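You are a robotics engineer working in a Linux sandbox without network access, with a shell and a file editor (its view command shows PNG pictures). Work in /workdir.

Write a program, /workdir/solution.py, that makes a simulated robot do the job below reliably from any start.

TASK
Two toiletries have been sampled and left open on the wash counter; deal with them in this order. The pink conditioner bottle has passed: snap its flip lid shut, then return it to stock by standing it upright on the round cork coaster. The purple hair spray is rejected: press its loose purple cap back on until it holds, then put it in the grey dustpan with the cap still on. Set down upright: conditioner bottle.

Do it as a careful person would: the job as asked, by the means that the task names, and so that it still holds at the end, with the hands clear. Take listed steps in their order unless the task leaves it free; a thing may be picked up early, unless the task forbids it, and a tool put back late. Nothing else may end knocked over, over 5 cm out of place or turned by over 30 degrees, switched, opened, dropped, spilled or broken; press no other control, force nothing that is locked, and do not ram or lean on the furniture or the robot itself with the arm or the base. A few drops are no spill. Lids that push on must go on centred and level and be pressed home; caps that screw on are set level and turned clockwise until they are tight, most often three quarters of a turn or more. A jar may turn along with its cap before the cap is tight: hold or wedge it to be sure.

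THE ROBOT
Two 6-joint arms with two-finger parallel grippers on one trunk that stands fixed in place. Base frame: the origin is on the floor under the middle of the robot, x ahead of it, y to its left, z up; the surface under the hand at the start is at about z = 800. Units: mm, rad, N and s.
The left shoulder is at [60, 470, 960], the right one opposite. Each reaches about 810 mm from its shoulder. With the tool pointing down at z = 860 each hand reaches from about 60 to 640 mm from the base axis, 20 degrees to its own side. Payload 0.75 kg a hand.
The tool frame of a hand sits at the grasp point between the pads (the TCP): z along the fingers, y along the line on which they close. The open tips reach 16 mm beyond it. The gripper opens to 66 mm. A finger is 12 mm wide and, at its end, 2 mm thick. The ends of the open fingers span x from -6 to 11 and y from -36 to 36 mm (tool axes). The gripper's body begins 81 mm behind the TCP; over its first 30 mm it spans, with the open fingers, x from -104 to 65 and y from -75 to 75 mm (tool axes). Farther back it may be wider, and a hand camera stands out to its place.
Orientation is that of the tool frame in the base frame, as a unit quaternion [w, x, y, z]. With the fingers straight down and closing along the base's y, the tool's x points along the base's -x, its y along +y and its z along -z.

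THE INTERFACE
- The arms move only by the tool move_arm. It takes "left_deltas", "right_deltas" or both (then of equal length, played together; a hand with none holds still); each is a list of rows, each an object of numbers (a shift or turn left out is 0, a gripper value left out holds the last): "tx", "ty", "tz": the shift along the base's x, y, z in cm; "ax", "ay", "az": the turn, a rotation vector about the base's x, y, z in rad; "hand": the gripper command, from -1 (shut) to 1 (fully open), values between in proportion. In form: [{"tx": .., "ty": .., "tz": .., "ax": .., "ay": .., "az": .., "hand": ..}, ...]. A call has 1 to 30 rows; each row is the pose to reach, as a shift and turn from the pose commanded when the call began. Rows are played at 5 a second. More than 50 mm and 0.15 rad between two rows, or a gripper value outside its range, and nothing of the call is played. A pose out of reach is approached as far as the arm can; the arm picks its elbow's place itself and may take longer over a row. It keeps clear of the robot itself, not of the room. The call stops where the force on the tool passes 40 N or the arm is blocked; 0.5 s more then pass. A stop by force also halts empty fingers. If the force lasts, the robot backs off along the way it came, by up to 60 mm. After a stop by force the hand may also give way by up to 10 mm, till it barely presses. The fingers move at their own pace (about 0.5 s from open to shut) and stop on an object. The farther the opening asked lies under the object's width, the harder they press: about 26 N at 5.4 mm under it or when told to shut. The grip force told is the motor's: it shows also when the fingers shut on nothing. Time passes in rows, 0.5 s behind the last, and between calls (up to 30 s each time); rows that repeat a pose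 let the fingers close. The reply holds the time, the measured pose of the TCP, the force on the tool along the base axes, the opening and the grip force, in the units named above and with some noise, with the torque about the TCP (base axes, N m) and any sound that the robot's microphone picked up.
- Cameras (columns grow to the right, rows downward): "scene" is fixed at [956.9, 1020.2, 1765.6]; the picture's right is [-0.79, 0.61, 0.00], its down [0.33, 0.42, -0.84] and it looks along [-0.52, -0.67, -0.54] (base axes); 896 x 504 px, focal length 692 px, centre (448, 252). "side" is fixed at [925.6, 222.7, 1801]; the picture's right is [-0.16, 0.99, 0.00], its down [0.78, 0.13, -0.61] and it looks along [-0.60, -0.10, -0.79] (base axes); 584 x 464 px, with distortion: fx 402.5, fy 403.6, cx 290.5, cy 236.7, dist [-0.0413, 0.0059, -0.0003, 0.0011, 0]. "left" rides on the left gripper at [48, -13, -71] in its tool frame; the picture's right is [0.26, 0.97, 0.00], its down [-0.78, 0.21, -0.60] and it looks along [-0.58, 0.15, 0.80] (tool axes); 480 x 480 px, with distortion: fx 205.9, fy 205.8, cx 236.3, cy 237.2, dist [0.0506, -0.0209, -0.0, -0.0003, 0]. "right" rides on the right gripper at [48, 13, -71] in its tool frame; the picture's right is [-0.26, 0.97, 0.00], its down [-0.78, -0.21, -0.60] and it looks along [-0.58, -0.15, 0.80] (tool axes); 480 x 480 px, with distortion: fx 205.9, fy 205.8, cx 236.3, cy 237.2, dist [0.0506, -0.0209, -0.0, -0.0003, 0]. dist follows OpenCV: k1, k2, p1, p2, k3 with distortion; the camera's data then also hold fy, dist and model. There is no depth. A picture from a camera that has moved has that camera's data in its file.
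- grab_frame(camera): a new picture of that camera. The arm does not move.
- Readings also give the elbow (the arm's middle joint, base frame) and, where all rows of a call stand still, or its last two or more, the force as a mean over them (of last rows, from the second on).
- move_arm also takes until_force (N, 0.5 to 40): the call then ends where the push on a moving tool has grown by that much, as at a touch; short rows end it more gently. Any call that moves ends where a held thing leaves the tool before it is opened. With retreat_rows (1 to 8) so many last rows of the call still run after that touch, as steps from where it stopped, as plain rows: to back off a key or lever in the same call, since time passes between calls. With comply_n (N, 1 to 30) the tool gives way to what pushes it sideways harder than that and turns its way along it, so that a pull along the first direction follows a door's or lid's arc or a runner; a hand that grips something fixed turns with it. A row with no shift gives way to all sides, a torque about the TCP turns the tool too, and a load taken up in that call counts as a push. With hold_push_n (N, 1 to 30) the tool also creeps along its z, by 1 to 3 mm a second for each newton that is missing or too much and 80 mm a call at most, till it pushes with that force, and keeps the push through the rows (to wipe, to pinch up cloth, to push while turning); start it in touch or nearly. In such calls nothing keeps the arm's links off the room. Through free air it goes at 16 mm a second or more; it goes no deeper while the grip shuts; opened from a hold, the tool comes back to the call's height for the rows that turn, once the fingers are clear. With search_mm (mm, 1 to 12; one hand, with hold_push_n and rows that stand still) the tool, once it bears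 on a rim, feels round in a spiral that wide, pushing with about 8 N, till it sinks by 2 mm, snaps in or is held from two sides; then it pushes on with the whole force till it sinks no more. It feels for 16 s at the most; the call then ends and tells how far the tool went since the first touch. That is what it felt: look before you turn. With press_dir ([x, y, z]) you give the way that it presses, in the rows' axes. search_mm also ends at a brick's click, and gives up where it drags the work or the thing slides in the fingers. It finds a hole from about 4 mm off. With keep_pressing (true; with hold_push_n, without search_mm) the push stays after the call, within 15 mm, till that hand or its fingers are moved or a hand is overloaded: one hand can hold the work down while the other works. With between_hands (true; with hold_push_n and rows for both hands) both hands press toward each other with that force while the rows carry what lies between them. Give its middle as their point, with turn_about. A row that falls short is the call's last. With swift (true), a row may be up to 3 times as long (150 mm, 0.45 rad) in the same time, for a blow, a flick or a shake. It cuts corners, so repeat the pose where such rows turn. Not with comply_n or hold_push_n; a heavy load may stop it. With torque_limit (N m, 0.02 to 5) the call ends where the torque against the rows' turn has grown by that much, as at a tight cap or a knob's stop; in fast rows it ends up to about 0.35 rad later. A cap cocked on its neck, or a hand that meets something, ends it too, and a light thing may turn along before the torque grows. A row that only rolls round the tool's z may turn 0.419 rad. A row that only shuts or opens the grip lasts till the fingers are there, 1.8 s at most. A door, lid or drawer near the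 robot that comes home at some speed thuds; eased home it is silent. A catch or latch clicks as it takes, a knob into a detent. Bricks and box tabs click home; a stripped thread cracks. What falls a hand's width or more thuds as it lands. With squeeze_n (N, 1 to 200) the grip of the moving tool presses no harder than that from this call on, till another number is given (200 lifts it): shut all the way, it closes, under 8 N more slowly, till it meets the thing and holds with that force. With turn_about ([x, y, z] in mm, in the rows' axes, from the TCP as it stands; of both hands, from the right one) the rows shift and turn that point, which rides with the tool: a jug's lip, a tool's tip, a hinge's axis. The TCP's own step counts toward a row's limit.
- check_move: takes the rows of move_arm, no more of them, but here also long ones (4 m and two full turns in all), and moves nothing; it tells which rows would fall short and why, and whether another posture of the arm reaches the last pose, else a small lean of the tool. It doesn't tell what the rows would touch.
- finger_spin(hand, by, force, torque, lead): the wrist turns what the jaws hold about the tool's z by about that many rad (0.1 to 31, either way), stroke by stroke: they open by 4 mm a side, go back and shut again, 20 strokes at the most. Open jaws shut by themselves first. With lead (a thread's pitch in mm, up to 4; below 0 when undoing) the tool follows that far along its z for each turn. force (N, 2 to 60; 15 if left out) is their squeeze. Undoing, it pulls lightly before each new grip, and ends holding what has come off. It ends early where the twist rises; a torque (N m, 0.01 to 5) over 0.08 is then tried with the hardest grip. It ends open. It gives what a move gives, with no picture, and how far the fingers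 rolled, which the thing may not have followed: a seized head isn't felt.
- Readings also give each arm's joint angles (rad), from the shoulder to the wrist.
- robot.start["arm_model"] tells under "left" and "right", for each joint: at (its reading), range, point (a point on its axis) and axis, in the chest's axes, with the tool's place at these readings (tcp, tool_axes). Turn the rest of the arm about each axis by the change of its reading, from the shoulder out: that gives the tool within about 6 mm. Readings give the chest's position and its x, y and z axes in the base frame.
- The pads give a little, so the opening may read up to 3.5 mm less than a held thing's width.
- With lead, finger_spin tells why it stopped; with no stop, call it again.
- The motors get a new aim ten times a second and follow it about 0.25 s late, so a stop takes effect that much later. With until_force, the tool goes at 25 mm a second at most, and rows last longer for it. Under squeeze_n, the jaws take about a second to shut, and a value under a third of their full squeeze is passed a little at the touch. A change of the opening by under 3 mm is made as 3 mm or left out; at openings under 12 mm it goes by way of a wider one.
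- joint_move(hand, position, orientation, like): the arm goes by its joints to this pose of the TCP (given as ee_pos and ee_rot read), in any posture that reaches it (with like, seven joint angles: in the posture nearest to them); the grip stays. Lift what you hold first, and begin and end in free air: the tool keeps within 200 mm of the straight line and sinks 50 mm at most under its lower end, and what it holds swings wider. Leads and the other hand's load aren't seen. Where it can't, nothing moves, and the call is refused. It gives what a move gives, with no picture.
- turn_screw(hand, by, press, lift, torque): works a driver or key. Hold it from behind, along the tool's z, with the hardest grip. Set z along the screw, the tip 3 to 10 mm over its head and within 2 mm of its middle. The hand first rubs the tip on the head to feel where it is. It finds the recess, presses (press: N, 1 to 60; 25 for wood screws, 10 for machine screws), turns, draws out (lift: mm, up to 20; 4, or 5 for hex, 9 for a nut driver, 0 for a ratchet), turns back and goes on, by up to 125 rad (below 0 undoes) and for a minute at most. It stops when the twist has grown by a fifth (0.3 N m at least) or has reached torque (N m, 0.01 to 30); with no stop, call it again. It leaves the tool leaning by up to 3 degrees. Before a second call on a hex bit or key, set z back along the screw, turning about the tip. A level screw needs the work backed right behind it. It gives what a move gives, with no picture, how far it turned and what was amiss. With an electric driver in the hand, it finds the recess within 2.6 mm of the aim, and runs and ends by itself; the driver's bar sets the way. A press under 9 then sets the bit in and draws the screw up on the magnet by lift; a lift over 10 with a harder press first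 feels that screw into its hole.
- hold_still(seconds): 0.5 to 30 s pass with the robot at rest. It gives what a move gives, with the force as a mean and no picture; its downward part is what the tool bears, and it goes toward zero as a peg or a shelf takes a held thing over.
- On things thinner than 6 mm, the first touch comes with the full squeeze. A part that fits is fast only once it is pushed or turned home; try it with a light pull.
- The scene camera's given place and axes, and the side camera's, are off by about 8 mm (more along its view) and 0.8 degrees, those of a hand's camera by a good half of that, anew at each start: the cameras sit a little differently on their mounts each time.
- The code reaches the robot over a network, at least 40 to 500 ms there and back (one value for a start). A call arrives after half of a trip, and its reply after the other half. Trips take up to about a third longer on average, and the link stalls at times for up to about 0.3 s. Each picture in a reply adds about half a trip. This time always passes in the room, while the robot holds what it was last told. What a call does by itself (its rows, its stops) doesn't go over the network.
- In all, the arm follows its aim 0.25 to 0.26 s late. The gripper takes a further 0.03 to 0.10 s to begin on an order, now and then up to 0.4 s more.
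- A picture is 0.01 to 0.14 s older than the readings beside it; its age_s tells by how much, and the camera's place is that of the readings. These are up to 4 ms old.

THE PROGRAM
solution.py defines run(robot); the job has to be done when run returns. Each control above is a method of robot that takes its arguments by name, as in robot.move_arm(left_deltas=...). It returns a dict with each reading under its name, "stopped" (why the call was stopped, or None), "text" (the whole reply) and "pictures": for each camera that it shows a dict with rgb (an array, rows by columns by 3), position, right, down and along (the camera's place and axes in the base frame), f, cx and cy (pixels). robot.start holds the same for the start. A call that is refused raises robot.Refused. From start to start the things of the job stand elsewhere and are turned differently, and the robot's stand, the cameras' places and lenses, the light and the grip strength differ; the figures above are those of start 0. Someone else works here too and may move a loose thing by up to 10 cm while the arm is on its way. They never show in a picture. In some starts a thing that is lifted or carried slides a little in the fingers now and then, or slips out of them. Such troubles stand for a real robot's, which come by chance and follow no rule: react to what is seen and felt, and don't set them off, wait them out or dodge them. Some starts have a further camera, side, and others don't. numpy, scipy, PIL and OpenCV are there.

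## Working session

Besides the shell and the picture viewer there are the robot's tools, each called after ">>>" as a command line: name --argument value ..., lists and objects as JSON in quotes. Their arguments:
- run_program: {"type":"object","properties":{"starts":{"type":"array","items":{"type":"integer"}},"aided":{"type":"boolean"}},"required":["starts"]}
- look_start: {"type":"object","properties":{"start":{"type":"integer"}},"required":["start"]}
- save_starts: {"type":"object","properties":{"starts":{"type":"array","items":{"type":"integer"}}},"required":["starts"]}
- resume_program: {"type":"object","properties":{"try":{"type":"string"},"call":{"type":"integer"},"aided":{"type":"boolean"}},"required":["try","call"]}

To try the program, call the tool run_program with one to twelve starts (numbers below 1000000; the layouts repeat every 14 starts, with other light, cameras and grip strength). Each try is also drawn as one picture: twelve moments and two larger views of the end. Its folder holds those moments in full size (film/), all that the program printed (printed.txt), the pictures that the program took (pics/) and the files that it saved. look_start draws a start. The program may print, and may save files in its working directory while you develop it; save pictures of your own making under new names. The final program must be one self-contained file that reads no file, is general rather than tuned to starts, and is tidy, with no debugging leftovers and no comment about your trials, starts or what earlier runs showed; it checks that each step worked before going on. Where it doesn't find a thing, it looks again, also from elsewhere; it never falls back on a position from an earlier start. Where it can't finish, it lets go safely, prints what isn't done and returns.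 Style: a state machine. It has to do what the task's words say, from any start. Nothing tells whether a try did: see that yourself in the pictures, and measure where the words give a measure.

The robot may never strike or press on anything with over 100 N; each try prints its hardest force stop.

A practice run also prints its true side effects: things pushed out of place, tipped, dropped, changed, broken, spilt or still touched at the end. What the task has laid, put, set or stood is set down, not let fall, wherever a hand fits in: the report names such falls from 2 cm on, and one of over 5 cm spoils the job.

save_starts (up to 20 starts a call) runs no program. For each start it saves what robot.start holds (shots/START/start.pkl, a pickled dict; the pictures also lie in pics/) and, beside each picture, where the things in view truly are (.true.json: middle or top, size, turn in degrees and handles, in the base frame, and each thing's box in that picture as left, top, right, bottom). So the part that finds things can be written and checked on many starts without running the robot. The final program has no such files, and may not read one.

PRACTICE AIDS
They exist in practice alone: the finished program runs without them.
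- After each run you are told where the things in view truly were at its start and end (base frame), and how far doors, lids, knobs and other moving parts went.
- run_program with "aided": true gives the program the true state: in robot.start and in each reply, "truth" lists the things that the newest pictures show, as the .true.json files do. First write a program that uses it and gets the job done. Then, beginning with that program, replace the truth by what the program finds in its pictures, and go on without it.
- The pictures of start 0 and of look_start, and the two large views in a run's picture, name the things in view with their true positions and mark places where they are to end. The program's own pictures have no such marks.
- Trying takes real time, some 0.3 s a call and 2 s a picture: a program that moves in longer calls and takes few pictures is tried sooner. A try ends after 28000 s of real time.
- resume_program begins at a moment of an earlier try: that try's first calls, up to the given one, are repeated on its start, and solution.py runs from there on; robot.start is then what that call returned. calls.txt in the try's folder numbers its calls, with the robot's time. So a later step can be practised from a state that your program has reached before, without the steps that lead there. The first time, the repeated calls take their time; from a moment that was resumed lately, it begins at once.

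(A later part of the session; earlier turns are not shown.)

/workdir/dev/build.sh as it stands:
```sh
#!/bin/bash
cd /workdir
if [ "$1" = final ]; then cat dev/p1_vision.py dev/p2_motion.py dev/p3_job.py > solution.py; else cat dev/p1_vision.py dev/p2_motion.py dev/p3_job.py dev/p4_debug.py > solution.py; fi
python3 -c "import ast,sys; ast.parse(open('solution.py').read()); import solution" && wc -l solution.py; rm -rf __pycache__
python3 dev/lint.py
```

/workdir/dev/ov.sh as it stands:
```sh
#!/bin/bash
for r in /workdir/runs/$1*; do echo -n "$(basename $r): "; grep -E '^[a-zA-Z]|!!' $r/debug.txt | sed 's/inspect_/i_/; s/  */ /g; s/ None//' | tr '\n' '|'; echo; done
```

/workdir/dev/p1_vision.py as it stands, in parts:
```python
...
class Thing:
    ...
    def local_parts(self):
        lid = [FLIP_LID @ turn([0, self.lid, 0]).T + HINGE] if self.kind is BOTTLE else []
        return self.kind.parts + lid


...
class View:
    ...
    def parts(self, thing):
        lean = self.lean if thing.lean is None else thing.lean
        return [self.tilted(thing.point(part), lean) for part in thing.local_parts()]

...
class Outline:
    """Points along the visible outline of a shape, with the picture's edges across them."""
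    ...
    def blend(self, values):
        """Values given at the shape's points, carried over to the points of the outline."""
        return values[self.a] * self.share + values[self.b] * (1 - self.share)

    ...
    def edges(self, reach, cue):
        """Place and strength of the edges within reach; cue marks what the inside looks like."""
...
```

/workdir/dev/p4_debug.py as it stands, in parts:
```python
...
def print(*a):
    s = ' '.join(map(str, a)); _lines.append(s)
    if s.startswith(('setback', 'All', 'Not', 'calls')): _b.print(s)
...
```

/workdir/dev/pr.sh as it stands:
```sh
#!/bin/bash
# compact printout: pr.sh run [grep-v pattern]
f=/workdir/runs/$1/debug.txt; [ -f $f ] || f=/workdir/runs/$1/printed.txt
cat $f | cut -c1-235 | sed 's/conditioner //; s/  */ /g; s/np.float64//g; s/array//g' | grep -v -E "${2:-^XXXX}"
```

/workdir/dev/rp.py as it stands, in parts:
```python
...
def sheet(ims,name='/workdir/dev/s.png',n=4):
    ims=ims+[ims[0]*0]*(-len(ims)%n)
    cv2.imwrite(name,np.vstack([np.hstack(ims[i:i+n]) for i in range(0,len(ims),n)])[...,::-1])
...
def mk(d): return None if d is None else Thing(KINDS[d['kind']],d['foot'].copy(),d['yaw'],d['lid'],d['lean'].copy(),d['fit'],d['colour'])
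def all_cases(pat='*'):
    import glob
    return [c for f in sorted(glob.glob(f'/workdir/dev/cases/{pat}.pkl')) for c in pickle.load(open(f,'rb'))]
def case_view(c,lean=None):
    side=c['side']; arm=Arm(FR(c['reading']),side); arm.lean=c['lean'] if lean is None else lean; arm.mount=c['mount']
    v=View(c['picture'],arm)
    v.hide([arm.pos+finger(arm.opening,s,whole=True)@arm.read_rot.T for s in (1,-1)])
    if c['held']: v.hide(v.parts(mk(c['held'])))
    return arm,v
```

```bash
cd /workdir; ls runs/019_start2002 runs/019_start2002/pics | head -80; head -40 runs/019_start2002/calls.txt | cut -c1-200; cat dev/rp.py; cat dev/reg.py
```

```text
runs/019_start2002:
calls.txt
film
film.png
pics
printed.txt
solution.py

runs/019_start2002/pics:
000_left.json
000_left.png
000_right.json
000_right.png
000_scene.json
000_scene.png
000_side.json
000_side.png
001_scene.json
001_scene.png
002_side.json
002_side.png
005_left.json
005_left.png
009_left.json
009_left.png
011_left.json
011_left.png
013_left.json
013_left.png
016_left.json
016_left.png
022_left.json
022_left.png
027_left.json
027_left.png
030_left.json
030_left.png
032_left.json
032_left.png
034_left.json
034_left.png
041_left.json
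041_left.png
046_left.json
046_left.png
050_left.json
050_left.png
055_left.json
055_left.png
059_left.json
059_left.png
064_left.json
064_left.png
068_left.json
068_left.png
073_left.json
073_left.png
077_left.json
077_left.png
082_left.json
082_left.png
086_left.json
086_left.png
091_left.json
091_left.png
094_left.json
094_left.png
099_left.json
099_left.png
103_left.json
103_left.png
108_left.json
108_left.png
111_left.json
111_left.png
116_left.json
116_left.png
120_left.json
120_left.png
124_left.json
1 0.1 s grab_frame
2 0.3 s grab_frame
3 5.5 s move_arm
4 5.7 s grab_frame
5 8.0 s move_arm
6 12.0 s move_arm
7 12.2 s grab_frame
8 14.3 s move_arm
9 14.4 s grab_frame
10 16.8 s move_arm
11 16.9 s grab_frame
12 18.7 s move_arm
13 18.8 s grab_frame
14 21.8 s move_arm
15 25.8 s move_arm
16 27.4 s move_arm
17 29.6 s move_arm
18 29.8 s grab_frame
19 31.5 s move_arm
20 31.7 s check_move
21 34.7 s move_arm
22 34.9 s grab_frame
23 37.0 s move_arm
24 37.1 s grab_frame
25 38.3 s move_arm
26 38.4 s grab_frame
27 39.6 s move_arm
28 39.8 s grab_frame
29 42.0 s move_arm
30 44.0 s move_arm
31 45.9 s move_arm
32 49.3 s move_arm
33 49.5 s grab_frame
34 51.9 s move_arm
35 52.0 s check_move
36 55.1 s move_arm
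37 55.2 s grab_frame
38 57.9 s move_arm
39 60.9 s move_arm
40 61.0 s grab_frame
"""replay helper: views from a logged run"""
import sys,pickle,numpy as np,cv2,importlib.util
sys.path.insert(0,'/workdir'); sys.path.insert(0,'/workdir/dev')
src=open('/workdir/dev/p1_vision.py').read()+open('/workdir/dev/p2_motion.py').read()+open('/workdir/dev/p3_job.py').read()
import types
S=types.ModuleType('S'); sys.modules['S']=S; exec(compile(src,'S','exec'),S.__dict__)
globals().update({k:v for k,v in S.__dict__.items() if not k.startswith('__')})
np.set_printoptions(precision=1,suppress=True,linewidth=200)
_logs={}
def log(run):
    if run not in _logs: _logs[run]=pickle.load(open(f'/workdir/runs/{run}/log.pkl','rb'))
    return _logs[run]
class FR:
    def __init__(s,r): s.start=r
def hand_view(run,n,side,lean,mount):
    e=log(run)[n]; arm=Arm(FR(e[3]),side); arm.lean=np.array(lean)*DEG; arm.mount=np.array(mount,float)
    v=View(e[2]['pictures'][side],arm)
    v.hide([arm.pos+finger(arm.opening,s,whole=True)@arm.read_rot.T for s in (1,-1)])
    return arm,v
def desc(th): return 'None' if th is None else '%s %s yaw %.0f lid %.1f lean %s fit %.2f col %.2f'%(th.kind.name[:8],th.foot,th.yaw/DEG,th.lid/DEG,th.lean/DEG,th.fit,th.colour)
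def overlay(view,ths,label='',size=480,g=.6):
    im=np.ascontiguousarray(np.uint8(255*(np.clip(view.rgb,0,255)/255.)**g))
    for th,c in zip(ths,[(0,255,0),(0,255,255),(255,255,0)]):
        if th is not None:
            for part in view.parts(th): cv2.polylines(im,[cv2.convexHull(np.int32(view.project(part)*8))],True,c,1,cv2.LINE_AA,3)
    cv2.putText(im,label,(4,im.shape[0]-6),0,.7,(255,255,0),2)
    return cv2.resize(im,(size,size),interpolation=cv2.INTER_AREA) if im.shape[0]==im.shape[1] else im
def sheet(ims,name='/workdir/dev/s.png',n=4):
    ims=ims+[ims[0]*0]*(-len(ims)%n)
    cv2.imwrite(name,np.vstack([np.hstack(ims[i:i+n]) for i in range(0,len(ims),n)])[...,::-1])
KINDS={'conditioner bottle':BOTTLE,'purple cap':CAP,'hair spray':CAN,'hair spray+cap':CAPPED_CAN,'coaster':COASTER,'dustpan':DUSTPAN}
def mk(d): return None if d is None else Thing(KINDS[d['kind']],d['foot'].copy(),d['yaw'],d['lid'],d['lean'].copy(),d['fit'],d['colour'])
def all_cases(pat='*'):
    import glob
    return [c for f in sorted(glob.glob(f'/workdir/dev/cases/{pat}.pkl')) for c in pickle.load(open(f,'rb'))]
def case_view(c,lean=None):
    side=c['side']; arm=Arm(FR(c['reading']),side); arm.lean=c['lean'] if lean is None else lean; arm.mount=c['mount']
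    v=View(c['picture'],arm)
    v.hide([arm.pos+finger(arm.opening,s,whole=True)@arm.read_rot.T for s in (1,-1)])
    if c['held']: v.hide(v.parts(mk(c['held'])))
    return arm,v
"""regression cases from printed.txt + log.pkl"""
import re,glob,os,pickle,numpy as np
DEG=np.pi/180
def nums(s): return np.array([float(x) for x in s.split()])
PAT=re.compile(r'\s*(\d+) (see|LOST|held) ([a-z +]+?) \[(.*?)\] yaw (\S+) lid (\S+) lean \[(.*?)\] fit (\S+) col (\S+)')
TN={'conditioner bottle': ('conditioner bottle', 97.5), 'purple cap': ('lid', 21.5), 'hair spray': ('hair spray can', 77), 'coaster': ('coaster', 3), 'dustpan': ('dustpan', 5)}
def cases(run):
    L=pickle.load(open(f'/workdir/runs/{run}/log.pkl','rb')); out=[]
    state=None; mount={'left':np.zeros(3),'right':np.zeros(3)}; lean={'left':np.zeros(2),'right':np.zeros(2)}; known={}; held=None
    for ln in open(f'/workdir/runs/{run}/'+('debug.txt' if os.path.exists(f'/workdir/runs/{run}/debug.txt') else 'printed.txt')):
        if re.match(r'^[a-z_]+$',ln.strip()) and ln[0]!=' ': state=ln.strip()
        m=re.match(r'\s*mount (\w+) \[(.*?)\]',ln)
        if m: mount[m[1]]=nums(m[2])
        m=PAT.match(ln)
        if not m: continue
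        n=int(m[1]); th=dict(kind=m[3],foot=nums(m[4]),yaw=float(m[5])*DEG,lid=float(m[6])*DEG,lean=nums(m[7])*DEG,fit=float(m[8]),colour=float(m[9]))
        if L[n][0]!='grab_frame': continue
        side=L[n][1]['camera']
        name=m[3].replace('+cap','')
        tr=None
        t=re.search(r'true \[(.*?)\] err',ln)
        if t:
            tr=dict(foot=nums(t[1])-[0,0,TN[name][1]])
            y=re.search(r'tilt \S+ yaw (\S+) lid (\S+)',ln)
            if y: tr.update(yaw=float(y[1])*DEG,lid=float(y[2])*DEG if y[2]!='None' else 0)
        c=dict(run=run,n=n,side=side,state=state,what=m[2],got=th,true=tr,known=known.get(name),lean=lean[side],mount=mount[side],held=held[1] if held and held[0]==n and m[2]!='held' else None,
               picture=L[n][2]['pictures'][side],reading={k:v for k,v in L[n][3].items() if k not in('pictures','truth','text')},others={k:v for k,v in known.items() if k!=name})
        out.append(c)
        if m[2]=='held': held=(n,th)
        if m[2]=='see': known[name]=th; lean[side]=th['lean']
    return out
if __name__=='__main__':
    import sys
    os.makedirs('cases',exist_ok=True)
    for pat in sys.argv[1:]:
        for d in sorted(glob.glob('/workdir/runs/'+pat)):
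            r=os.path.basename(d); c=cases(r); pickle.dump(c,open(f'cases/{r}.pkl','wb')); print(r,len(c))
```

View /workdir/runs/019_start2002/film.png

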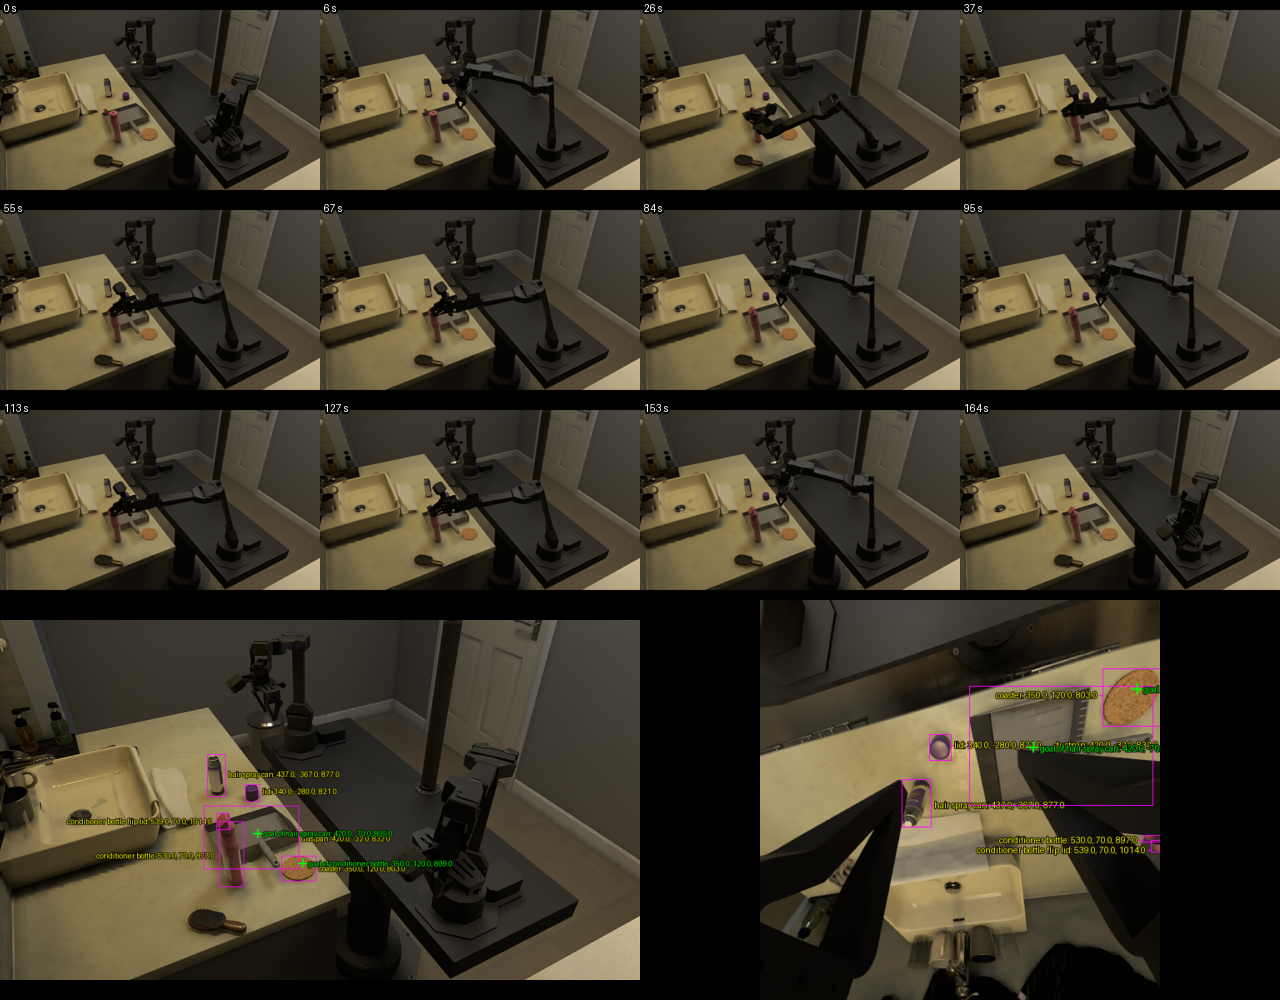

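```bash
cd /workdir; python3 - <<'E'
import cv2,glob,numpy as np
fs=sorted(glob.glob('runs/019_start2002/pics/*left.png'))[1:17]
ims=[]
for f in fs:
    im=cv2.imread(f); im=np.uint8(255*(im/255.)**.6); cv2.putText(im,f[-12:-9],(4,470),0,1,(0,255,255),2); ims.append(cv2.resize(im,(360,360)))
cv2.imwrite('dev/s.png',np.vstack([np.hstack(ims[i:i+4]) for i in range(0,16,4)]))
E
cat runs/019_start2002/pics/030_left.json
```

```text
{"position": [513.7, 158.4, 1030.1], "right": [0.9507, 0.2751, -0.1434], "down": [0.1152, 0.1158, 0.9866], "along": [0.288, -0.9544, 0.0784], "f": 205.9, "cx": 236.3, "cy": 237.2, "fy": 205.8, "dist": [0.0506, -0.0209, -0.0, -0.0003, 0], "model": "radial", "age_s": 0.054}
```

View /workdir/dev/s.png

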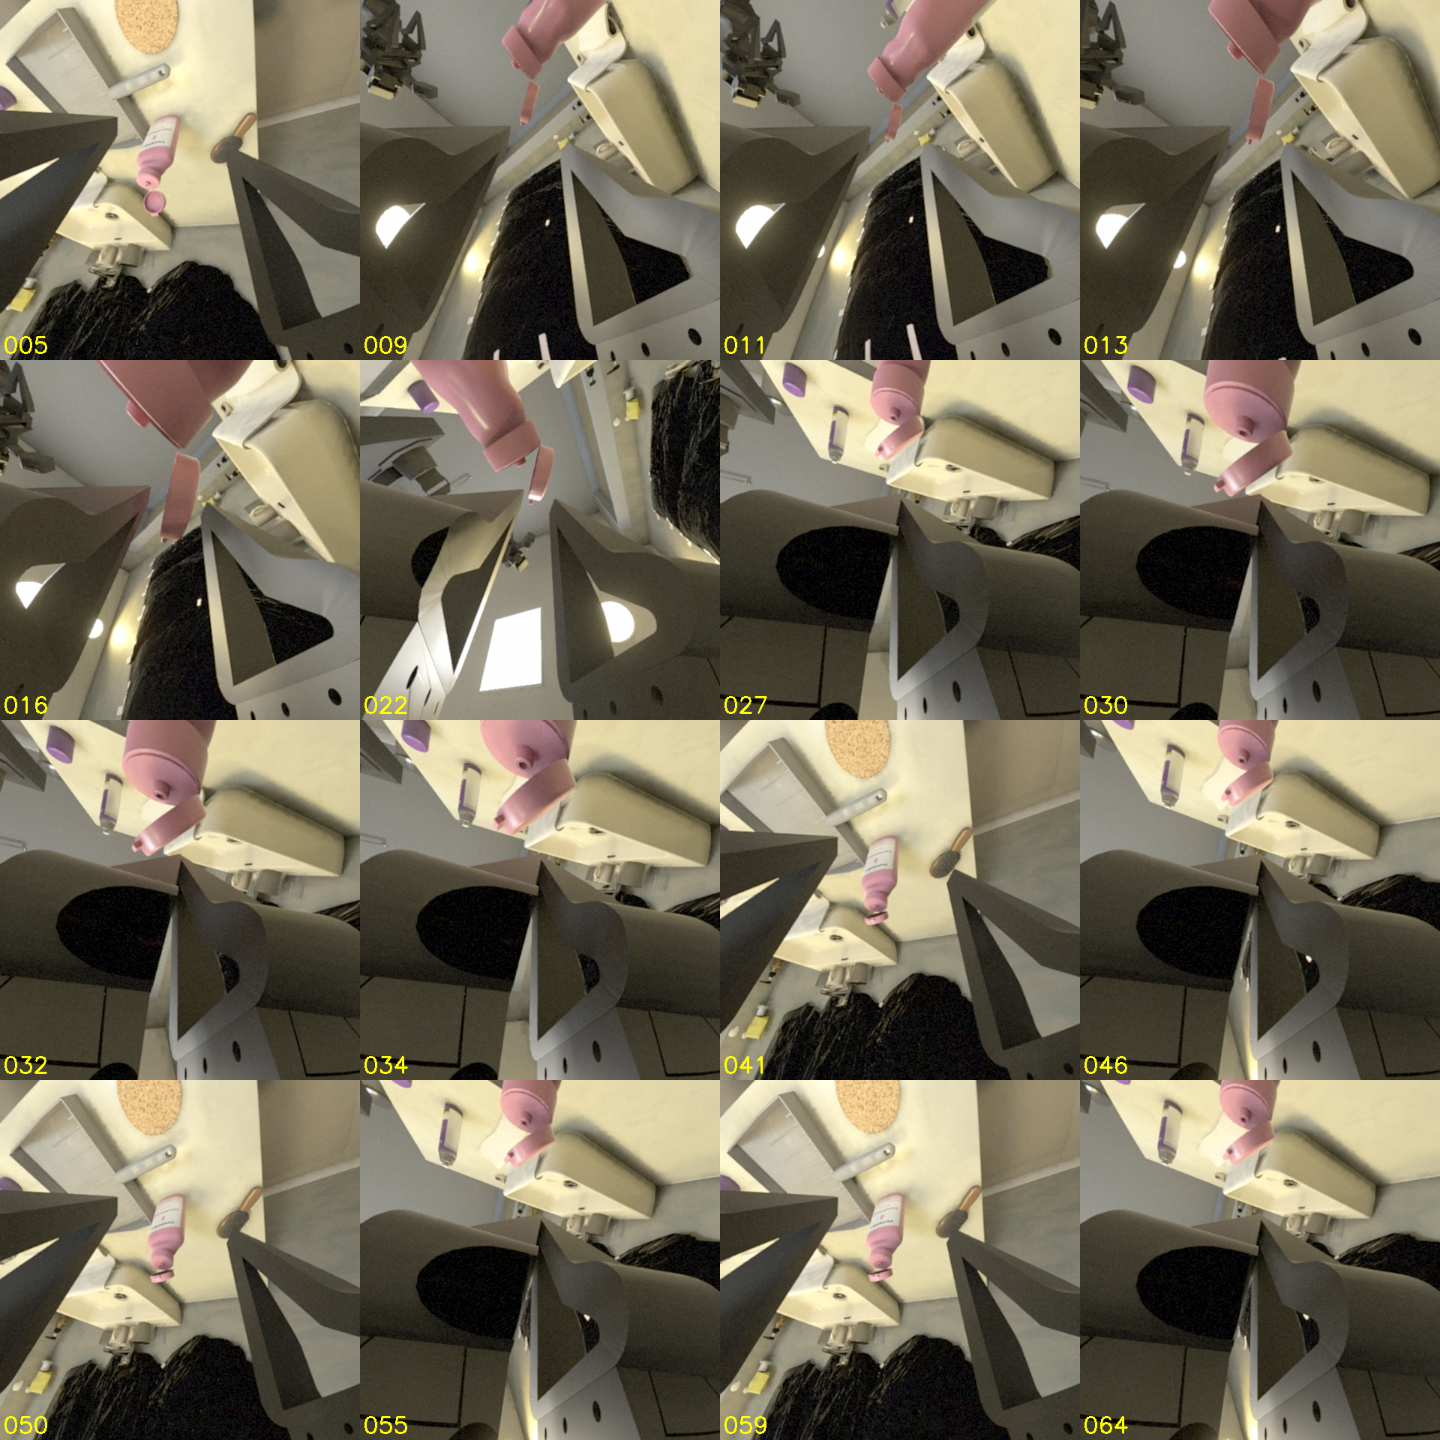

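```bash
cd /workdir; dev/build.sh
```

```text
1396 solution.py
unused globals set()
```

>>> run_program --starts '[2002,2006]' --aided true

```text
start 2002: the program ran to its end; ended at 190 s after 162 calls; force stops 0; side effects: none; picture: runs/020_start2002/film.png
truly, at the start (base frame, mm): conditioner bottle flip lid middle [565.0, 70.0, 1012.0], turned to 120.0 degrees (shut 0.0, open 150.0); conditioner bottle middle [530.0, 70.0, 897.0], turned -90.0 degrees; coaster middle [350.0, 120.0, 803.0], turned -90.0 degrees; hair spray can middle [437.0, -367.0, 877.0], turned -88.0 degrees; dustpan top [420.0, -70.0, 805.0], turned -90.0 degrees; lid middle [340.0, -280.0, 821.0], turned -90.0 degrees; dustpan middle [420.0, -32.0, 832.0], turned -90.0 degrees
truly, at the end (base frame, mm): conditioner bottle flip lid middle [357.0, 117.0, 1006.0], turned to -0.0 degrees (shut 0.0, open 150.0); conditioner bottle middle [357.0, 117.0, 903.0], turned -89.0 degrees; coaster middle [350.0, 120.0, 803.0], turned -90.0 degrees; hair spray can middle [425.0, -64.0, 881.0], turned -45.0 degrees; dustpan top [420.0, -70.0, 805.0], turned -90.0 degrees; lid middle [425.0, -64.0, 948.0], turned -55.0 degrees; dustpan middle [420.0, -32.0, 832.0], turned -90.0 degrees
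truly, parts that move: conditioner bottle flip lid turns from 0 (shut) to 150 (open) degrees: 120 at the start, -0 to 121.9 on the way, -0 at the end; top left vanity drawer slides from 0 (shut) to 465 (open) mm: 0 at the start, 0 to 0 on the way, 0 at the end; second left vanity drawer slides from 0 (shut) to 465 (open) mm: 0 at the start, 0 to 0 on the way, 0 at the end
All done.
calls 162 clock 190.2 real 398

start 2006: the program ran to its end; ended at 169 s after 154 calls; force stops 0; side effects: none; picture: runs/020_start2006/film.png
truly, at the start (base frame, mm): conditioner bottle flip lid middle [565.0, 120.0, 1012.0], turned to 120.0 degrees (shut 0.0, open 150.0); conditioner bottle middle [530.0, 120.0, 897.0], turned -90.0 degrees; coaster middle [350.0, 170.0, 803.0], turned -90.0 degrees; hair spray can middle [418.0, -204.0, 877.0], turned -2.0 degrees; dustpan top [420.0, -20.0, 805.0], turned -90.0 degrees; lid middle [340.0, -230.0, 821.0], turned -90.0 degrees; dustpan middle [420.0, 18.0, 832.0], turned -90.0 degrees
truly, at the end (base frame, mm): conditioner bottle flip lid middle [347.0, 174.0, 1006.0], turned to -0.0 degrees (shut 0.0, open 150.0); conditioner bottle middle [347.0, 174.0, 903.0], turned -89.0 degrees; coaster middle [351.0, 169.0, 803.0], turned -90.0 degrees; hair spray can middle [431.0, -18.0, 881.0], turned 23.0 degrees; dustpan top [420.0, -20.0, 805.0], turned -90.0 degrees; lid middle [431.0, -18.0, 948.0], turned -78.0 degrees; dustpan middle [420.0, 18.0, 832.0], turned -90.0 degrees
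truly, parts that move: conditioner bottle flip lid turns from 0 (shut) to 150 (open) degrees: 120 at the start, -0 to 121 on the way, -0 at the end; top left vanity drawer slides from 0 (shut) to 465 (open) mm: 0 at the start, 0 to 0 on the way, 0 at the end; second left vanity drawer slides from 0 (shut) to 465 (open) mm: 0 at the start, 0 to 0 on the way, 0 at the end
All done.
calls 154 clock 169.3 real 359
```

```bash
cd /workdir; dev/pr.sh 020_start2002 | head -48; dev/ov.sh 020; cat dev/replay.py
```

```text
inspect_bottle
 3 l move [ 129.5 -436.7 -33.8] to [ 413.9 182.1 1098.6] yaw -39 pitch 15 err [ 0. -3.5 -1.4] [ 0.1 0.1 -0.1] F [-11.7, 10.5, -7.7] op 66.0 t 5.5
 mount left [-8.4 3.5 2.7] 0.72
 4 see bottle [532.9 57.3 800. ] yaw -3 lid 122.8 lean [-2.8 2.1] fit 0.77 col 0.85 true [530. 70. 897.] err [ 2.9 -12.7 0.5] tilt 0 yaw 0 lid 120.0
tip_lid
 5 grip (32,) {} 32.0
 6 l move [ 151.1 2. -104.2] to [565.9 183.1 995. ] yaw -93 pitch 89 err [ 0.5 2.4 -1.6] [ 0.7 -0.2 0.4] F [-18.1, 2.3, 2.1] op 32.0 t 12.1
 7 see bottle [519. 59.5 785.5] yaw 0 lid 120.7 lean [-3.5 2.7] fit 0.80 col 0.91 true [530. 70. 897.] err [-11. -10.5 -14. ] tilt 0 yaw 0 lid 120.0
 8 l move [-23.9 0.9 -12.6] to [542. 184. 982.4] yaw -91 pitch 90 err [-2.3 -0.5 0.2] [-0.4 0.3 -0.7] F [19.8, -2.0, -7.1] op 32.0 t 14.4
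 9 see bottle [517. 60.6 785.5] yaw -2 lid 119.7 lean [-3.5 2.6] fit 0.78 col 1.00 true [530. 70. 897.] err [-13. -9.4 -14. ] tilt 0 yaw 0 lid 120.0
 10 l move [ 19.3 -70.1 25.8] to [ 561.3 113.9 1008.2] yaw -92 pitch 91 err [ 2.6 -0.1 1.6] [-0.6 -0.4 0. ] F [-18.6, 7.5, 1.8] op 32.0 t 16.9
 11 see bottle [519.8 60.6 785.4] yaw -1 lid 120.0 lean [-2.9 3.2] fit 0.80 col 0.98 true [530. 70. 897.] err [-10.2 -9.4 -14.1] tilt 0 yaw 0 lid 120.0
 12 l move [ -1.7 -45.3 -2. ] to [ 559.6 68.6 1006.2] yaw -91 pitch 90 err [-0. -1.3 -0.2] [ 0.3 -0.5 0.1] F [-20.1, 8.3, 2.8] op 32.0 t 18.8
 13 see bottle [519.7 60.3 786.7] yaw -1 lid 120.3 lean [-3.9 3.5] fit 0.81 col 0.53 true [530. 70. 897.] err [-10.3 -9.7 -12.8] tilt 0 yaw 0 lid 120.0
 14 grip (0,) {'squeeze': 3} 10.6
 15 l move [-40.8 2. 2.1] to [ 520. 70.1 1008.7] yaw -92 pitch 90 err [-2.4 -0.1 0.9] [-0. 0.6 -0.6] F [20.0, -7.5, -4.7] op 9.4 t 25.8
 16 grip (17.4,) {} 17.5
 17 l move [ 4.9 56.1 -1.6] to [ 524.7 126.3 1007.1] yaw -91 pitch 90 err [ 3.5 1.1 -1.5] [-0.1 0.1 0.5] F [19.5, -6.5, -6.2] op 17.5 t 29.5
 18 see bottle [518.9 60.4 787. ] yaw -1 lid 48.8 lean [-4.2 3.4] fit 0.80 col 0.98 true [530. 70. 897.] err [-11.1 -9.6 -12.5] tilt 0 yaw -1 lid 47.1
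snap_lid
 19 grip (0,) {} 0.0
 21 l move [ 1.3 3.5 65.5] to [ 525.7 130.9 1073. ] yaw -81 pitch 63 err [ 0.2 -2.3 6.3] [-0.4 -1. 0. ] F [2.3, -1.6, -8.1] op 0.0 t 34.6
 22 see bottle [523.5 62.9 791.5] yaw -1 lid 48.2 lean [-4.4 4.3] fit 0.81 col 0.53 true [530. 70. 897.] err [-6.5 -7.1 -8. ] tilt 0 yaw -1 lid 47.1
 23 l move [ 12.7 -56.5 -38. ] to [ 538.4 74.4 1035. ] yaw -82 pitch 62 err [-0.6 -0.2 -3.3] [ 0.2 0.2 -0.4] F [-16.6, 9.8, -1.4] op 0.0 t 36.9
 24 see bottle [524.1 64.2 792.2] yaw 1 lid 47.9 lean [-4.8 4.6] fit 0.77 col 0.68 true [530. 70. 897.] err [-5.9 -5.8 -7.3] tilt 0 yaw -1 lid 47.1
 25 l move [2.4 3. 8.6] to [ 540.8 77.4 1043.6] yaw -81 pitch 62 err [1.4 0.9 4.7] [-0.2 -0.1 0.4] F [1.4, -1.2, -6.6] op 0.0 t 38.2
 26 see bottle [524.3 64.5 792.5] yaw -0 lid 48.0 lean [-4.2 4.8] fit 0.76 col 0.35 true [530. 70. 897.] err [-5.7 -5.5 -7. ] tilt 0 yaw -1 lid 47.1
 !! 27 click None
 27 l press [-26. 0.3 -29.2] to [ 514.8 77.7 1014.4] yaw -81 pitch 62 err [-1.7 1.1 4.7] [-0.2 -0.1 -0. ] F [16.7, -8.1, 3.1] op 0.0 t 41.3
 28 l move [ 3.8 -1.4 10.3] to [ 518.6 76.3 1024.7] yaw -81 pitch 62 err [ 2.1 -0.3 3. ] [-0.3 -1. 0.3] F [1.4, -2.1, -7.8] op 0.0 t 42.3
 29 l move [-6.5 29. 8. ] to [ 512.1 105.3 1032.7] yaw -81 pitch 62 err [-2.1 2.8 -5.9] [0.7 1.2 0.2] F [18.3, -9.2, -1.9] op 0.0 t 43.6
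 30 see bottle [524.1 64.8 792.1] yaw -3 lid 0.9 lean [-3.6 3.7] fit 0.81 col 0.99 true [530. 70. 897.] err [-5.9 -5.2 -7.4] tilt 0 yaw -1 lid -0.0
inspect_bottle
 31 grip (66.0,) {} 66.0
 32 l move [-115.7 65. 67.6] to [ 395.9 171.8 1099.5] yaw -44 pitch 16 err [-0.1 -4.8 -0.5] [-1. -0.2 -0.4] F [-10.2, 10.5, -8.4] op 66.0 t 48.9
 mount left [-10.1 3.4 3.1] 0.74
 33 see bottle [530.2 57.8 800.4] yaw 356 lid 8.2 lean [-2.2 2.8] fit 0.80 col 0.89 true [530. 70. 897.] err [ 0.2 -12.2 0.9] tilt 0 yaw -1 lid -0.0
 34 see bottle [529.6 58.4 802.7] yaw 357 lid 0.0 lean [-2.1 2.7] fit 0.78 col 0.89 true [530. 70. 897.] err [ -0.4 -11.6 3.2] tilt 0 yaw -1 lid -0.0
 37 l move [-142.4 80.8 0.7] to [ 253.5 252.6 1100.2] yaw -47 pitch 14 err [-0.8 1.4 0.2] [0.9 0.2 0.3] F [8.4, -8.7, 4.5] op 66.0 t 52.8
 38 see coaster [350.8 109. 805.8] yaw 0 lid 0.0 lean [-2.1 2.7] fit 0.84 col 1.00 true [350. 120. 803.] err [ 0.8 -11. 5.8] tilt 0
 43 l move [ 67.2 -180.7 1.2] to [ 320.7 71.9 1101.4] yaw -57 pitch 16 err [ 0.6 -1.8 1.4] [-0.5 -0.2 0. ] F [-8.6, 14.0, -9.2] op 66.0 t 57.6
 mount left [-8.9 3.3 3.1] 0.76
 44 see dustpan [419.6 -74.4 794.5] yaw 88 lid 0.0 lean [0.2 3.1] fit 0.76 col 0.81 true [420. -70. 805.] err [-0.4 -4.4 -5.5] tilt None
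take_bottle
 45 l move [ 218. 96.9 -101.2] to [ 538.7 168.8 1000.2] yaw -93 pitch 54 err [ 2.6 4.1 -1.1] [ 0.7 -0.5 0.4] F [-17.9, 5.1, -2.1] op 66.0 t 61.1
 46 see bottle [522.5 65.1 786.7] yaw 357 lid 0.0 lean [-1.1 3.6] fit 0.81 col 1.00 true [530. 70. 897.] err [ -7.5 -4.9 -12.8] tilt 0 yaw -1 lid -0.0
 47 l move [-14.3 2.1 -15.6] to [524.4 170.9 984.6] yaw -95 pitch 55 err [-4.1 -0.5 -0.7] [-0.2 0.7 -0.8] F [20.9, -5.6, -1.4] op 66.0 t 63.1
 48 see bottle [521.9 65.7 786.5] yaw 357 lid 0.0 lean [-1.2 3.5] fit 0.81 col 1.00 true [530. 70. 897.] err [ -8.1 -4.3 -13. ] tilt 0 yaw -1 lid -0.0
020_start2002: i_bottle|tip_lid|snap_lid| !! 27 click|i_bottle|take_bottle|stand_bottle|i_bottle|i_spray|take_cap|fit_cap|press_cap| !! 116 snap|i_spray|take_can|bin_can|i_spray|All done.|calls 162 clock 190.2 real 398|
020_start2006: i_bottle|tip_lid|snap_lid| !! 25 click|i_bottle|take_bottle|stand_bottle|i_bottle|i_spray|take_cap|fit_cap|press_cap| !! 114 snap|i_spray|take_can|bin_can|i_spray|All done.|calls 154 clock 169.3 real 359|
"""offline replay of a run's own solution.py against its log; stops at call N and gives the job"""
import sys,pickle,types,numpy as np
class Stop(BaseException): pass
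def replay(run,upto,src=None):
    L=pickle.load(open(f'/workdir/runs/{run}/log.pkl','rb'))
    s=src or open(f'/workdir/runs/{run}/solution.py').read().split('# ================= DEBUG')[0]
    S=types.ModuleType('R'); sys.modules['R']=S; exec(compile(s,'R','exec'),S.__dict__); S.print=lambda *a:None
    class R:
        start=L[0][2]; n=0
        class Refused(Exception): pass
        def __getattr__(s,name):
            def f(**k):
                if s.n>=upto: s.call=(name,k); raise Stop
                s.n+=1; assert L[s.n][0]==name,(s.n,name,L[s.n][0]); return L[s.n][2]
            return f
    r=R(); job=S.Job(r)
    try: job.run()
    except Stop: pass
    return S,job,r.call,L
```

```bash
cd /workdir; python3 - <<'E'
import cv2,glob,numpy as np
fs=sorted(glob.glob('runs/019_start2006/pics/*left.png'))
print([f[-12:-9] for f in fs])
fs=fs[11:27]
ims=[]
for f in fs:
    im=cv2.imread(f); im=np.uint8(255*(im/255.)**.7); cv2.putText(im,f[-12:-9],(4,470),0,1,(0,255,255),2); ims.append(cv2.resize(im,(360,360)))
cv2.imwrite('dev/s.png',np.vstack([np.hstack(ims[i:i+4]) for i in range(0,16,4)]))
E
dev/pr.sh 020_start2006 | grep held
```

```text
['000', '005', '009', '011', '013', '020', '025', '027', '029', '034', '038', '039', '043', '049', '052', '054', '056', '059', '061', '064', '078', '079', '082', '086', '089', '091', '093', '097', '101', '105', '109', '113', '123', '124', '125']
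 53 held bottle [532.4 121.5 818.1] yaw -2 lid 0.0 lean [-0.2 -3.7] fit 0.63 col 0.85 in hand [104.4 -6.1 70. ] d [-0.2 -1.3 0.2] true [532. 121. 918.] err [ 0.4 0.5 -2.4] tilt 2 yaw 0 lid -0.0
 57 held bottle [491.9 210. 815.9] yaw -2 lid 0.0 lean [-0.8 -3.5] fit 0.65 col 0.81 in hand [102.9 -6.1 70.3] d [-1.5 -0. 0.3] true [492. 211. 913.] err [-0.1 -1. 0.4] tilt 2 yaw 0 lid -0.0
 61 held bottle [440.1 267.1 822.6] yaw -1 lid 0.0 lean [-0.5 -1.2] fit 0.65 col 0.77 in hand [103.4 -5.8 70.4] d [0.5 0.3 0.1] true [441. 269. 920.] err [-0.9 -1.9 0.1] tilt 1 yaw 0 lid -0.0
 65 held bottle [369.6 244.7 821.4] yaw -2 lid 0.0 lean [-0.3 -0.9] fit 0.64 col 0.78 in hand [103.7 -4.7 70.1] d [ 0.3 1.1 -0.3] true [369. 246. 918.] err [ 0.6 -1.3 0.9] tilt 1 yaw -1 lid -0.0
 69 held bottle [349.7 172.5 821.7] yaw 0 lid 0.0 lean [-0.6 -0.3] fit 0.64 col 0.85 in hand [103.7 -4.2 70. ] d [ 0.1 0.5 -0.1] true [350. 174. 919.] err [-0.3 -1.5 0.2] tilt 1 yaw 0 lid -0.0
 102 held purple cap [ 350.7 -224.8 826.7] yaw -0 lid 0.0 lean [0.7 1.2] fit 0.67 col 1.00 in hand [17.1 -0.1 16.8] d [-1.8 -0.8 0.5] true [ 343. -229. 846.] err [7.7 4.2 2.2] tilt 1
 105 held purple cap [ 343.3 -128.7 986.3] yaw -14 lid 0.0 lean [1.5 5.3] fit 0.77 col 1.00 in hand [15.5 0.8 17.3] d [-1.6 0.9 0.5] true [ 338. -128. 1005.] err [ 5.3 -0.7 2.8] tilt 1
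 107 held purple cap [ 421.1 -207.7 963.5] yaw -14 lid 0.0 lean [3.1 2.3] fit 0.73 col 0.98 in hand [15.7 0.1 18.3] d [ 0.2 -0.7 1. ] true [ 416. -207. 984.] err [ 5.1 -0.7 1. ] tilt 3
 109 held purple cap [ 420.3 -206.7 951.5] yaw -14 lid 0.0 lean [ 2.8 -1.6] fit 0.76 col 0.94 in hand [16.6 0.6 16.6] d [ 0.9 0.5 -1.8] true [ 416. -206. 972.] err [ 4.3 -0.7 1. ] tilt 4
 111 held purple cap [ 422.4 -203.9 949.6] yaw -14 lid 0.0 lean [ 1.4 -1. ] fit 0.75 col 0.93 in hand [16.3 0.3 16. ] d [-0.3 -0.2 -0.5] true [ 418. -203. 970.] err [ 4.4 -0.9 1.1] tilt 3
 133 held hair spray+cap [ 408.9 -190.8 821.3] yaw -0 lid 0.0 lean [-0.3 1.5] fit 0.76 col 0.96 in hand [76.8 -0.6 54.4] d [-0.4 0.1 -0.4] true [ 410. -198. 899.] err [-1.1 7.2 -0.7] tilt 0
 138 held hair spray+cap [418. -94.4 818.9] yaw 13 lid 0.0 lean [0.4 1. ] fit 0.77 col 0.94 in hand [76.4 -0.8 54.2] d [-0.4 -0.1 -0.3] true [ 422. -100. 897.] err [-4. 5.6 -1.1] tilt 0
 142 held hair spray+cap [428.1 -14.4 822.4] yaw 24 lid 0.0 lean [-0.6 1.1] fit 0.79 col 0.96 in hand [76.3 -0.4 54.8] d [-0.1 0.3 0.6] true [432. -18. 902.] err [-3.9 3.6 -2.6] tilt 1
```

View /workdir/dev/s.png

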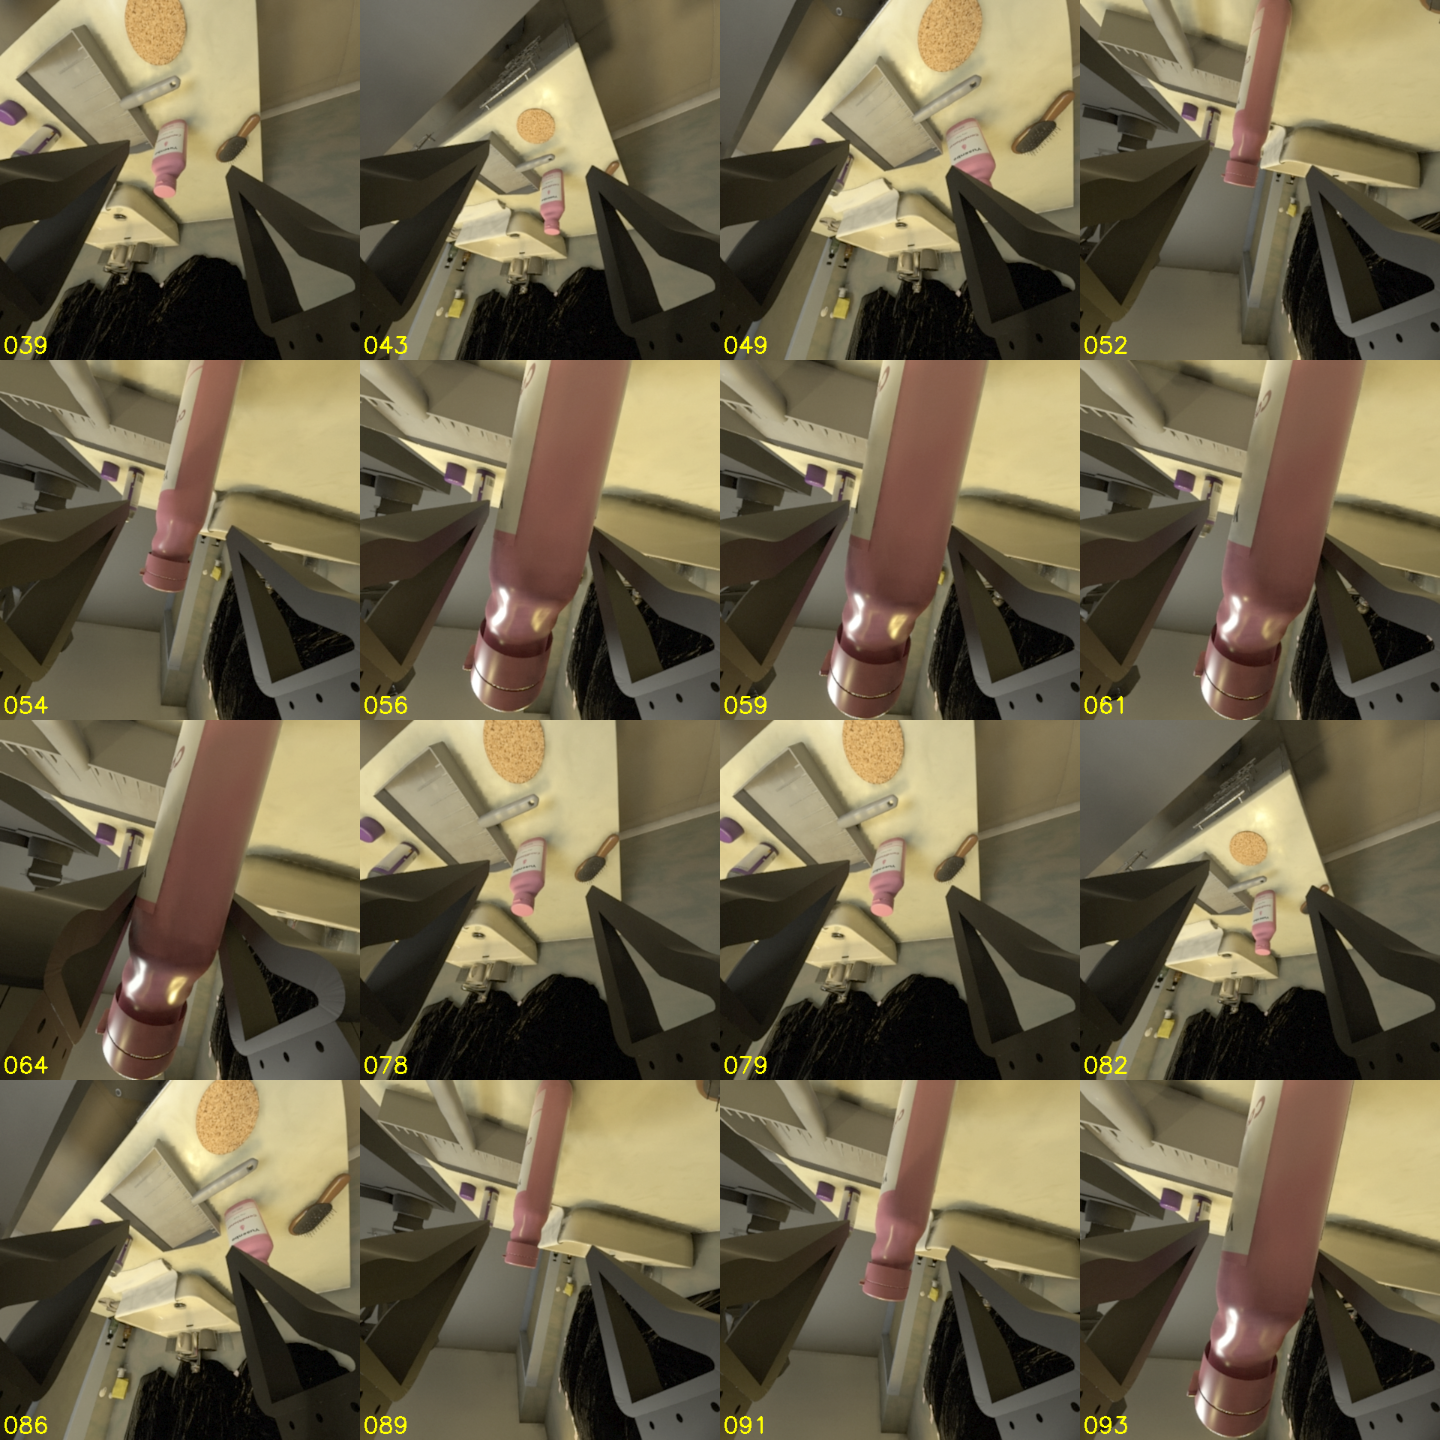

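```bash
cd /workdir/dev; python3 reg.py '020_*'; ls cases | wc -l; cat t31.py; cat t26.py
```

```text
020_start2002 52
020_start2006 50
27
from rp import *
import time,sys
from collections import defaultdict
from multiprocessing import Pool
cv2.setNumThreads(1)
def one(c):
    arm,v=case_view(c); g=mk(c['got']); out=[]
    if g.kind is BOTTLE: g=replace(g,lid=0,latched=True)
    ah=heading(bearing(arm.rot[:,2])); t=time.time(); r=remeasure_load(v,g,ah); t=time.time()-t
    if r is None or np.linalg.norm(r.foot-g.foot)>4: print(c['run'],c['n'],desc(g),'->',desc(r),c['true']['foot'])
    for up in (9,16,27):
        s=r and remeasure_load(v,replace(r,foot=r.foot+up*UP),ah)
        out.append((g.kind.name,up,np.inf if s is None else np.linalg.norm(s.foot-r.foot),t,r.fit if r else 0))
    return out
C=[c for c in all_cases(sys.argv[1] if len(sys.argv)>1 else '01[3678]*') if c['what']=='held']
with Pool(2) as p: O=[o for oo in p.map(one,C) for o in oo]
R=defaultdict(list)
for o in O: R[o[:2]].append(o[2:])
for k,v in sorted(R.items()): v=np.array(v); print(k,len(v),'missed',(v[:,0]>5).sum(),'t %.2f'%v[:,1].mean(),'fit',np.percentile(v[:,2],[0,10,50])*100)
# robustness of remeasure under perturbation
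from rp import *
import time,sys
from collections import defaultdict
from multiprocessing import Pool
cv2.setNumThreads(1)
def one(a):
    i,c=a; rng=np.random.default_rng(i); out=[]
    ref=mk(c['got'])
    if c['what']=='LOST': ref=replace(mk(c['known']),lean=c['lean'])
    arm,v=case_view(c,ref.lean); r=remeasure(v,ref,True) or ref
    key=lambda t,v: v.tilted(t.foot+t.kind.height*.75*UP,t.lean)
    for loosely,d,l in ((True,12,2.5),(True,12,2.5),(False,3,1)):
        arm,v=case_view(c,r.lean+rng.normal(size=2)*l*DEG)
        k=replace(r,foot=r.foot+rng.normal(size=3)*d,yaw=r.yaw+rng.normal()*2*DEG,lid=r.lid+rng.normal()*3*DEG)
        t=time.time(); s=remeasure(v,k,loosely); t=time.time()-t
        e=np.inf if s is None else np.linalg.norm(key(s,v)-key(r,v))
        out.append((c['run'],c['n'],c['state'],loosely,e,t,desc(r),desc(s),k.foot-r.foot,np.linalg.norm(r.foot+r.kind.height*.75*UP-arm.pos)))
    return out
C=[c for c in all_cases(sys.argv[1] if len(sys.argv)>1 else '01[56]*') if not c['state'].startswith('inspect') and c['what']!='held']
with Pool(2) as p: O=[o for oo in p.map(one,list(enumerate(C))) for o in oo]
R=defaultdict(list)
for o in O:
    R[o[2],o[3]].append(o[4:6])
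    if o[4]>(8 if o[3] else 4) and not(o[2]=='fit_cap' and o[3]) and (o[-1]>75 or not o[3]): print(o[0],o[1],o[2],o[3],'e %.1f'%o[4],'|',o[6][8:],'|',o[7][8:],o[8],round(o[9]))
for k,v in sorted(R.items()): v=np.array(v); print(k,len(v),'median %.1f p90 %.1f'%(np.median(v[:,0]),np.sort(v[:,0])[int(.9*len(v))]),'t %.2f'%v[:,1].mean())
```

```bash
cd /workdir/dev; cat > t32.py <<'E'
from rp import *
C=[c for c in all_cases('0[12]*') if c['what']=='held' and c['got']['kind'].startswith('cond')]
C.sort(key=lambda c:c['got']['fit'])
print(len(C),[round(c['got']['fit'],2) for c in C[::8]])
seen=set(); ims=[]
for c in C:
    if c['run'] in seen: continue
    seen.add(c['run'])
    arm,v=case_view(c); g=replace(mk(c['got']),lid=0,latched=True)
    o=Outline(v,v.parts(g)); w,s=o.edges(6,v.colours['pink'])
    h=o.blend(np.concatenate(g.local_parts()))[:,2]; use=(h<14)|(h>112)
    pull=(s*np.exp(-.5*w**2)).sum(1); f=pull/(pull+.15)
    im=np.ascontiguousarray(np.uint8(255*(np.clip(v.rgb,0,255)/255.)**.55))
    im=cv2.resize(im,None,fx=2,fy=2)
    for p,ff,u in zip(o.at,f,use): cv2.circle(im,tuple(np.int32(p*2+.5)),3,(int(255*(1-ff)),int(255*ff),0 if u else 255),-1)
    cv2.putText(im,'%s %.2f'%(c['run'],c['got']['fit']),(210,40),0,1,(255,255,0),2)
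    ims.append(im[:,200:680])
    if len(ims)==4: break
sheet(ims)
E
python3 t32.py
```

```text
120 [0.53, 0.58, 0.6, 0.63, 0.64, 0.64, 0.65, 0.66, 0.67, 0.67, 0.68, 0.69, 0.7, 0.71, 0.71]
```

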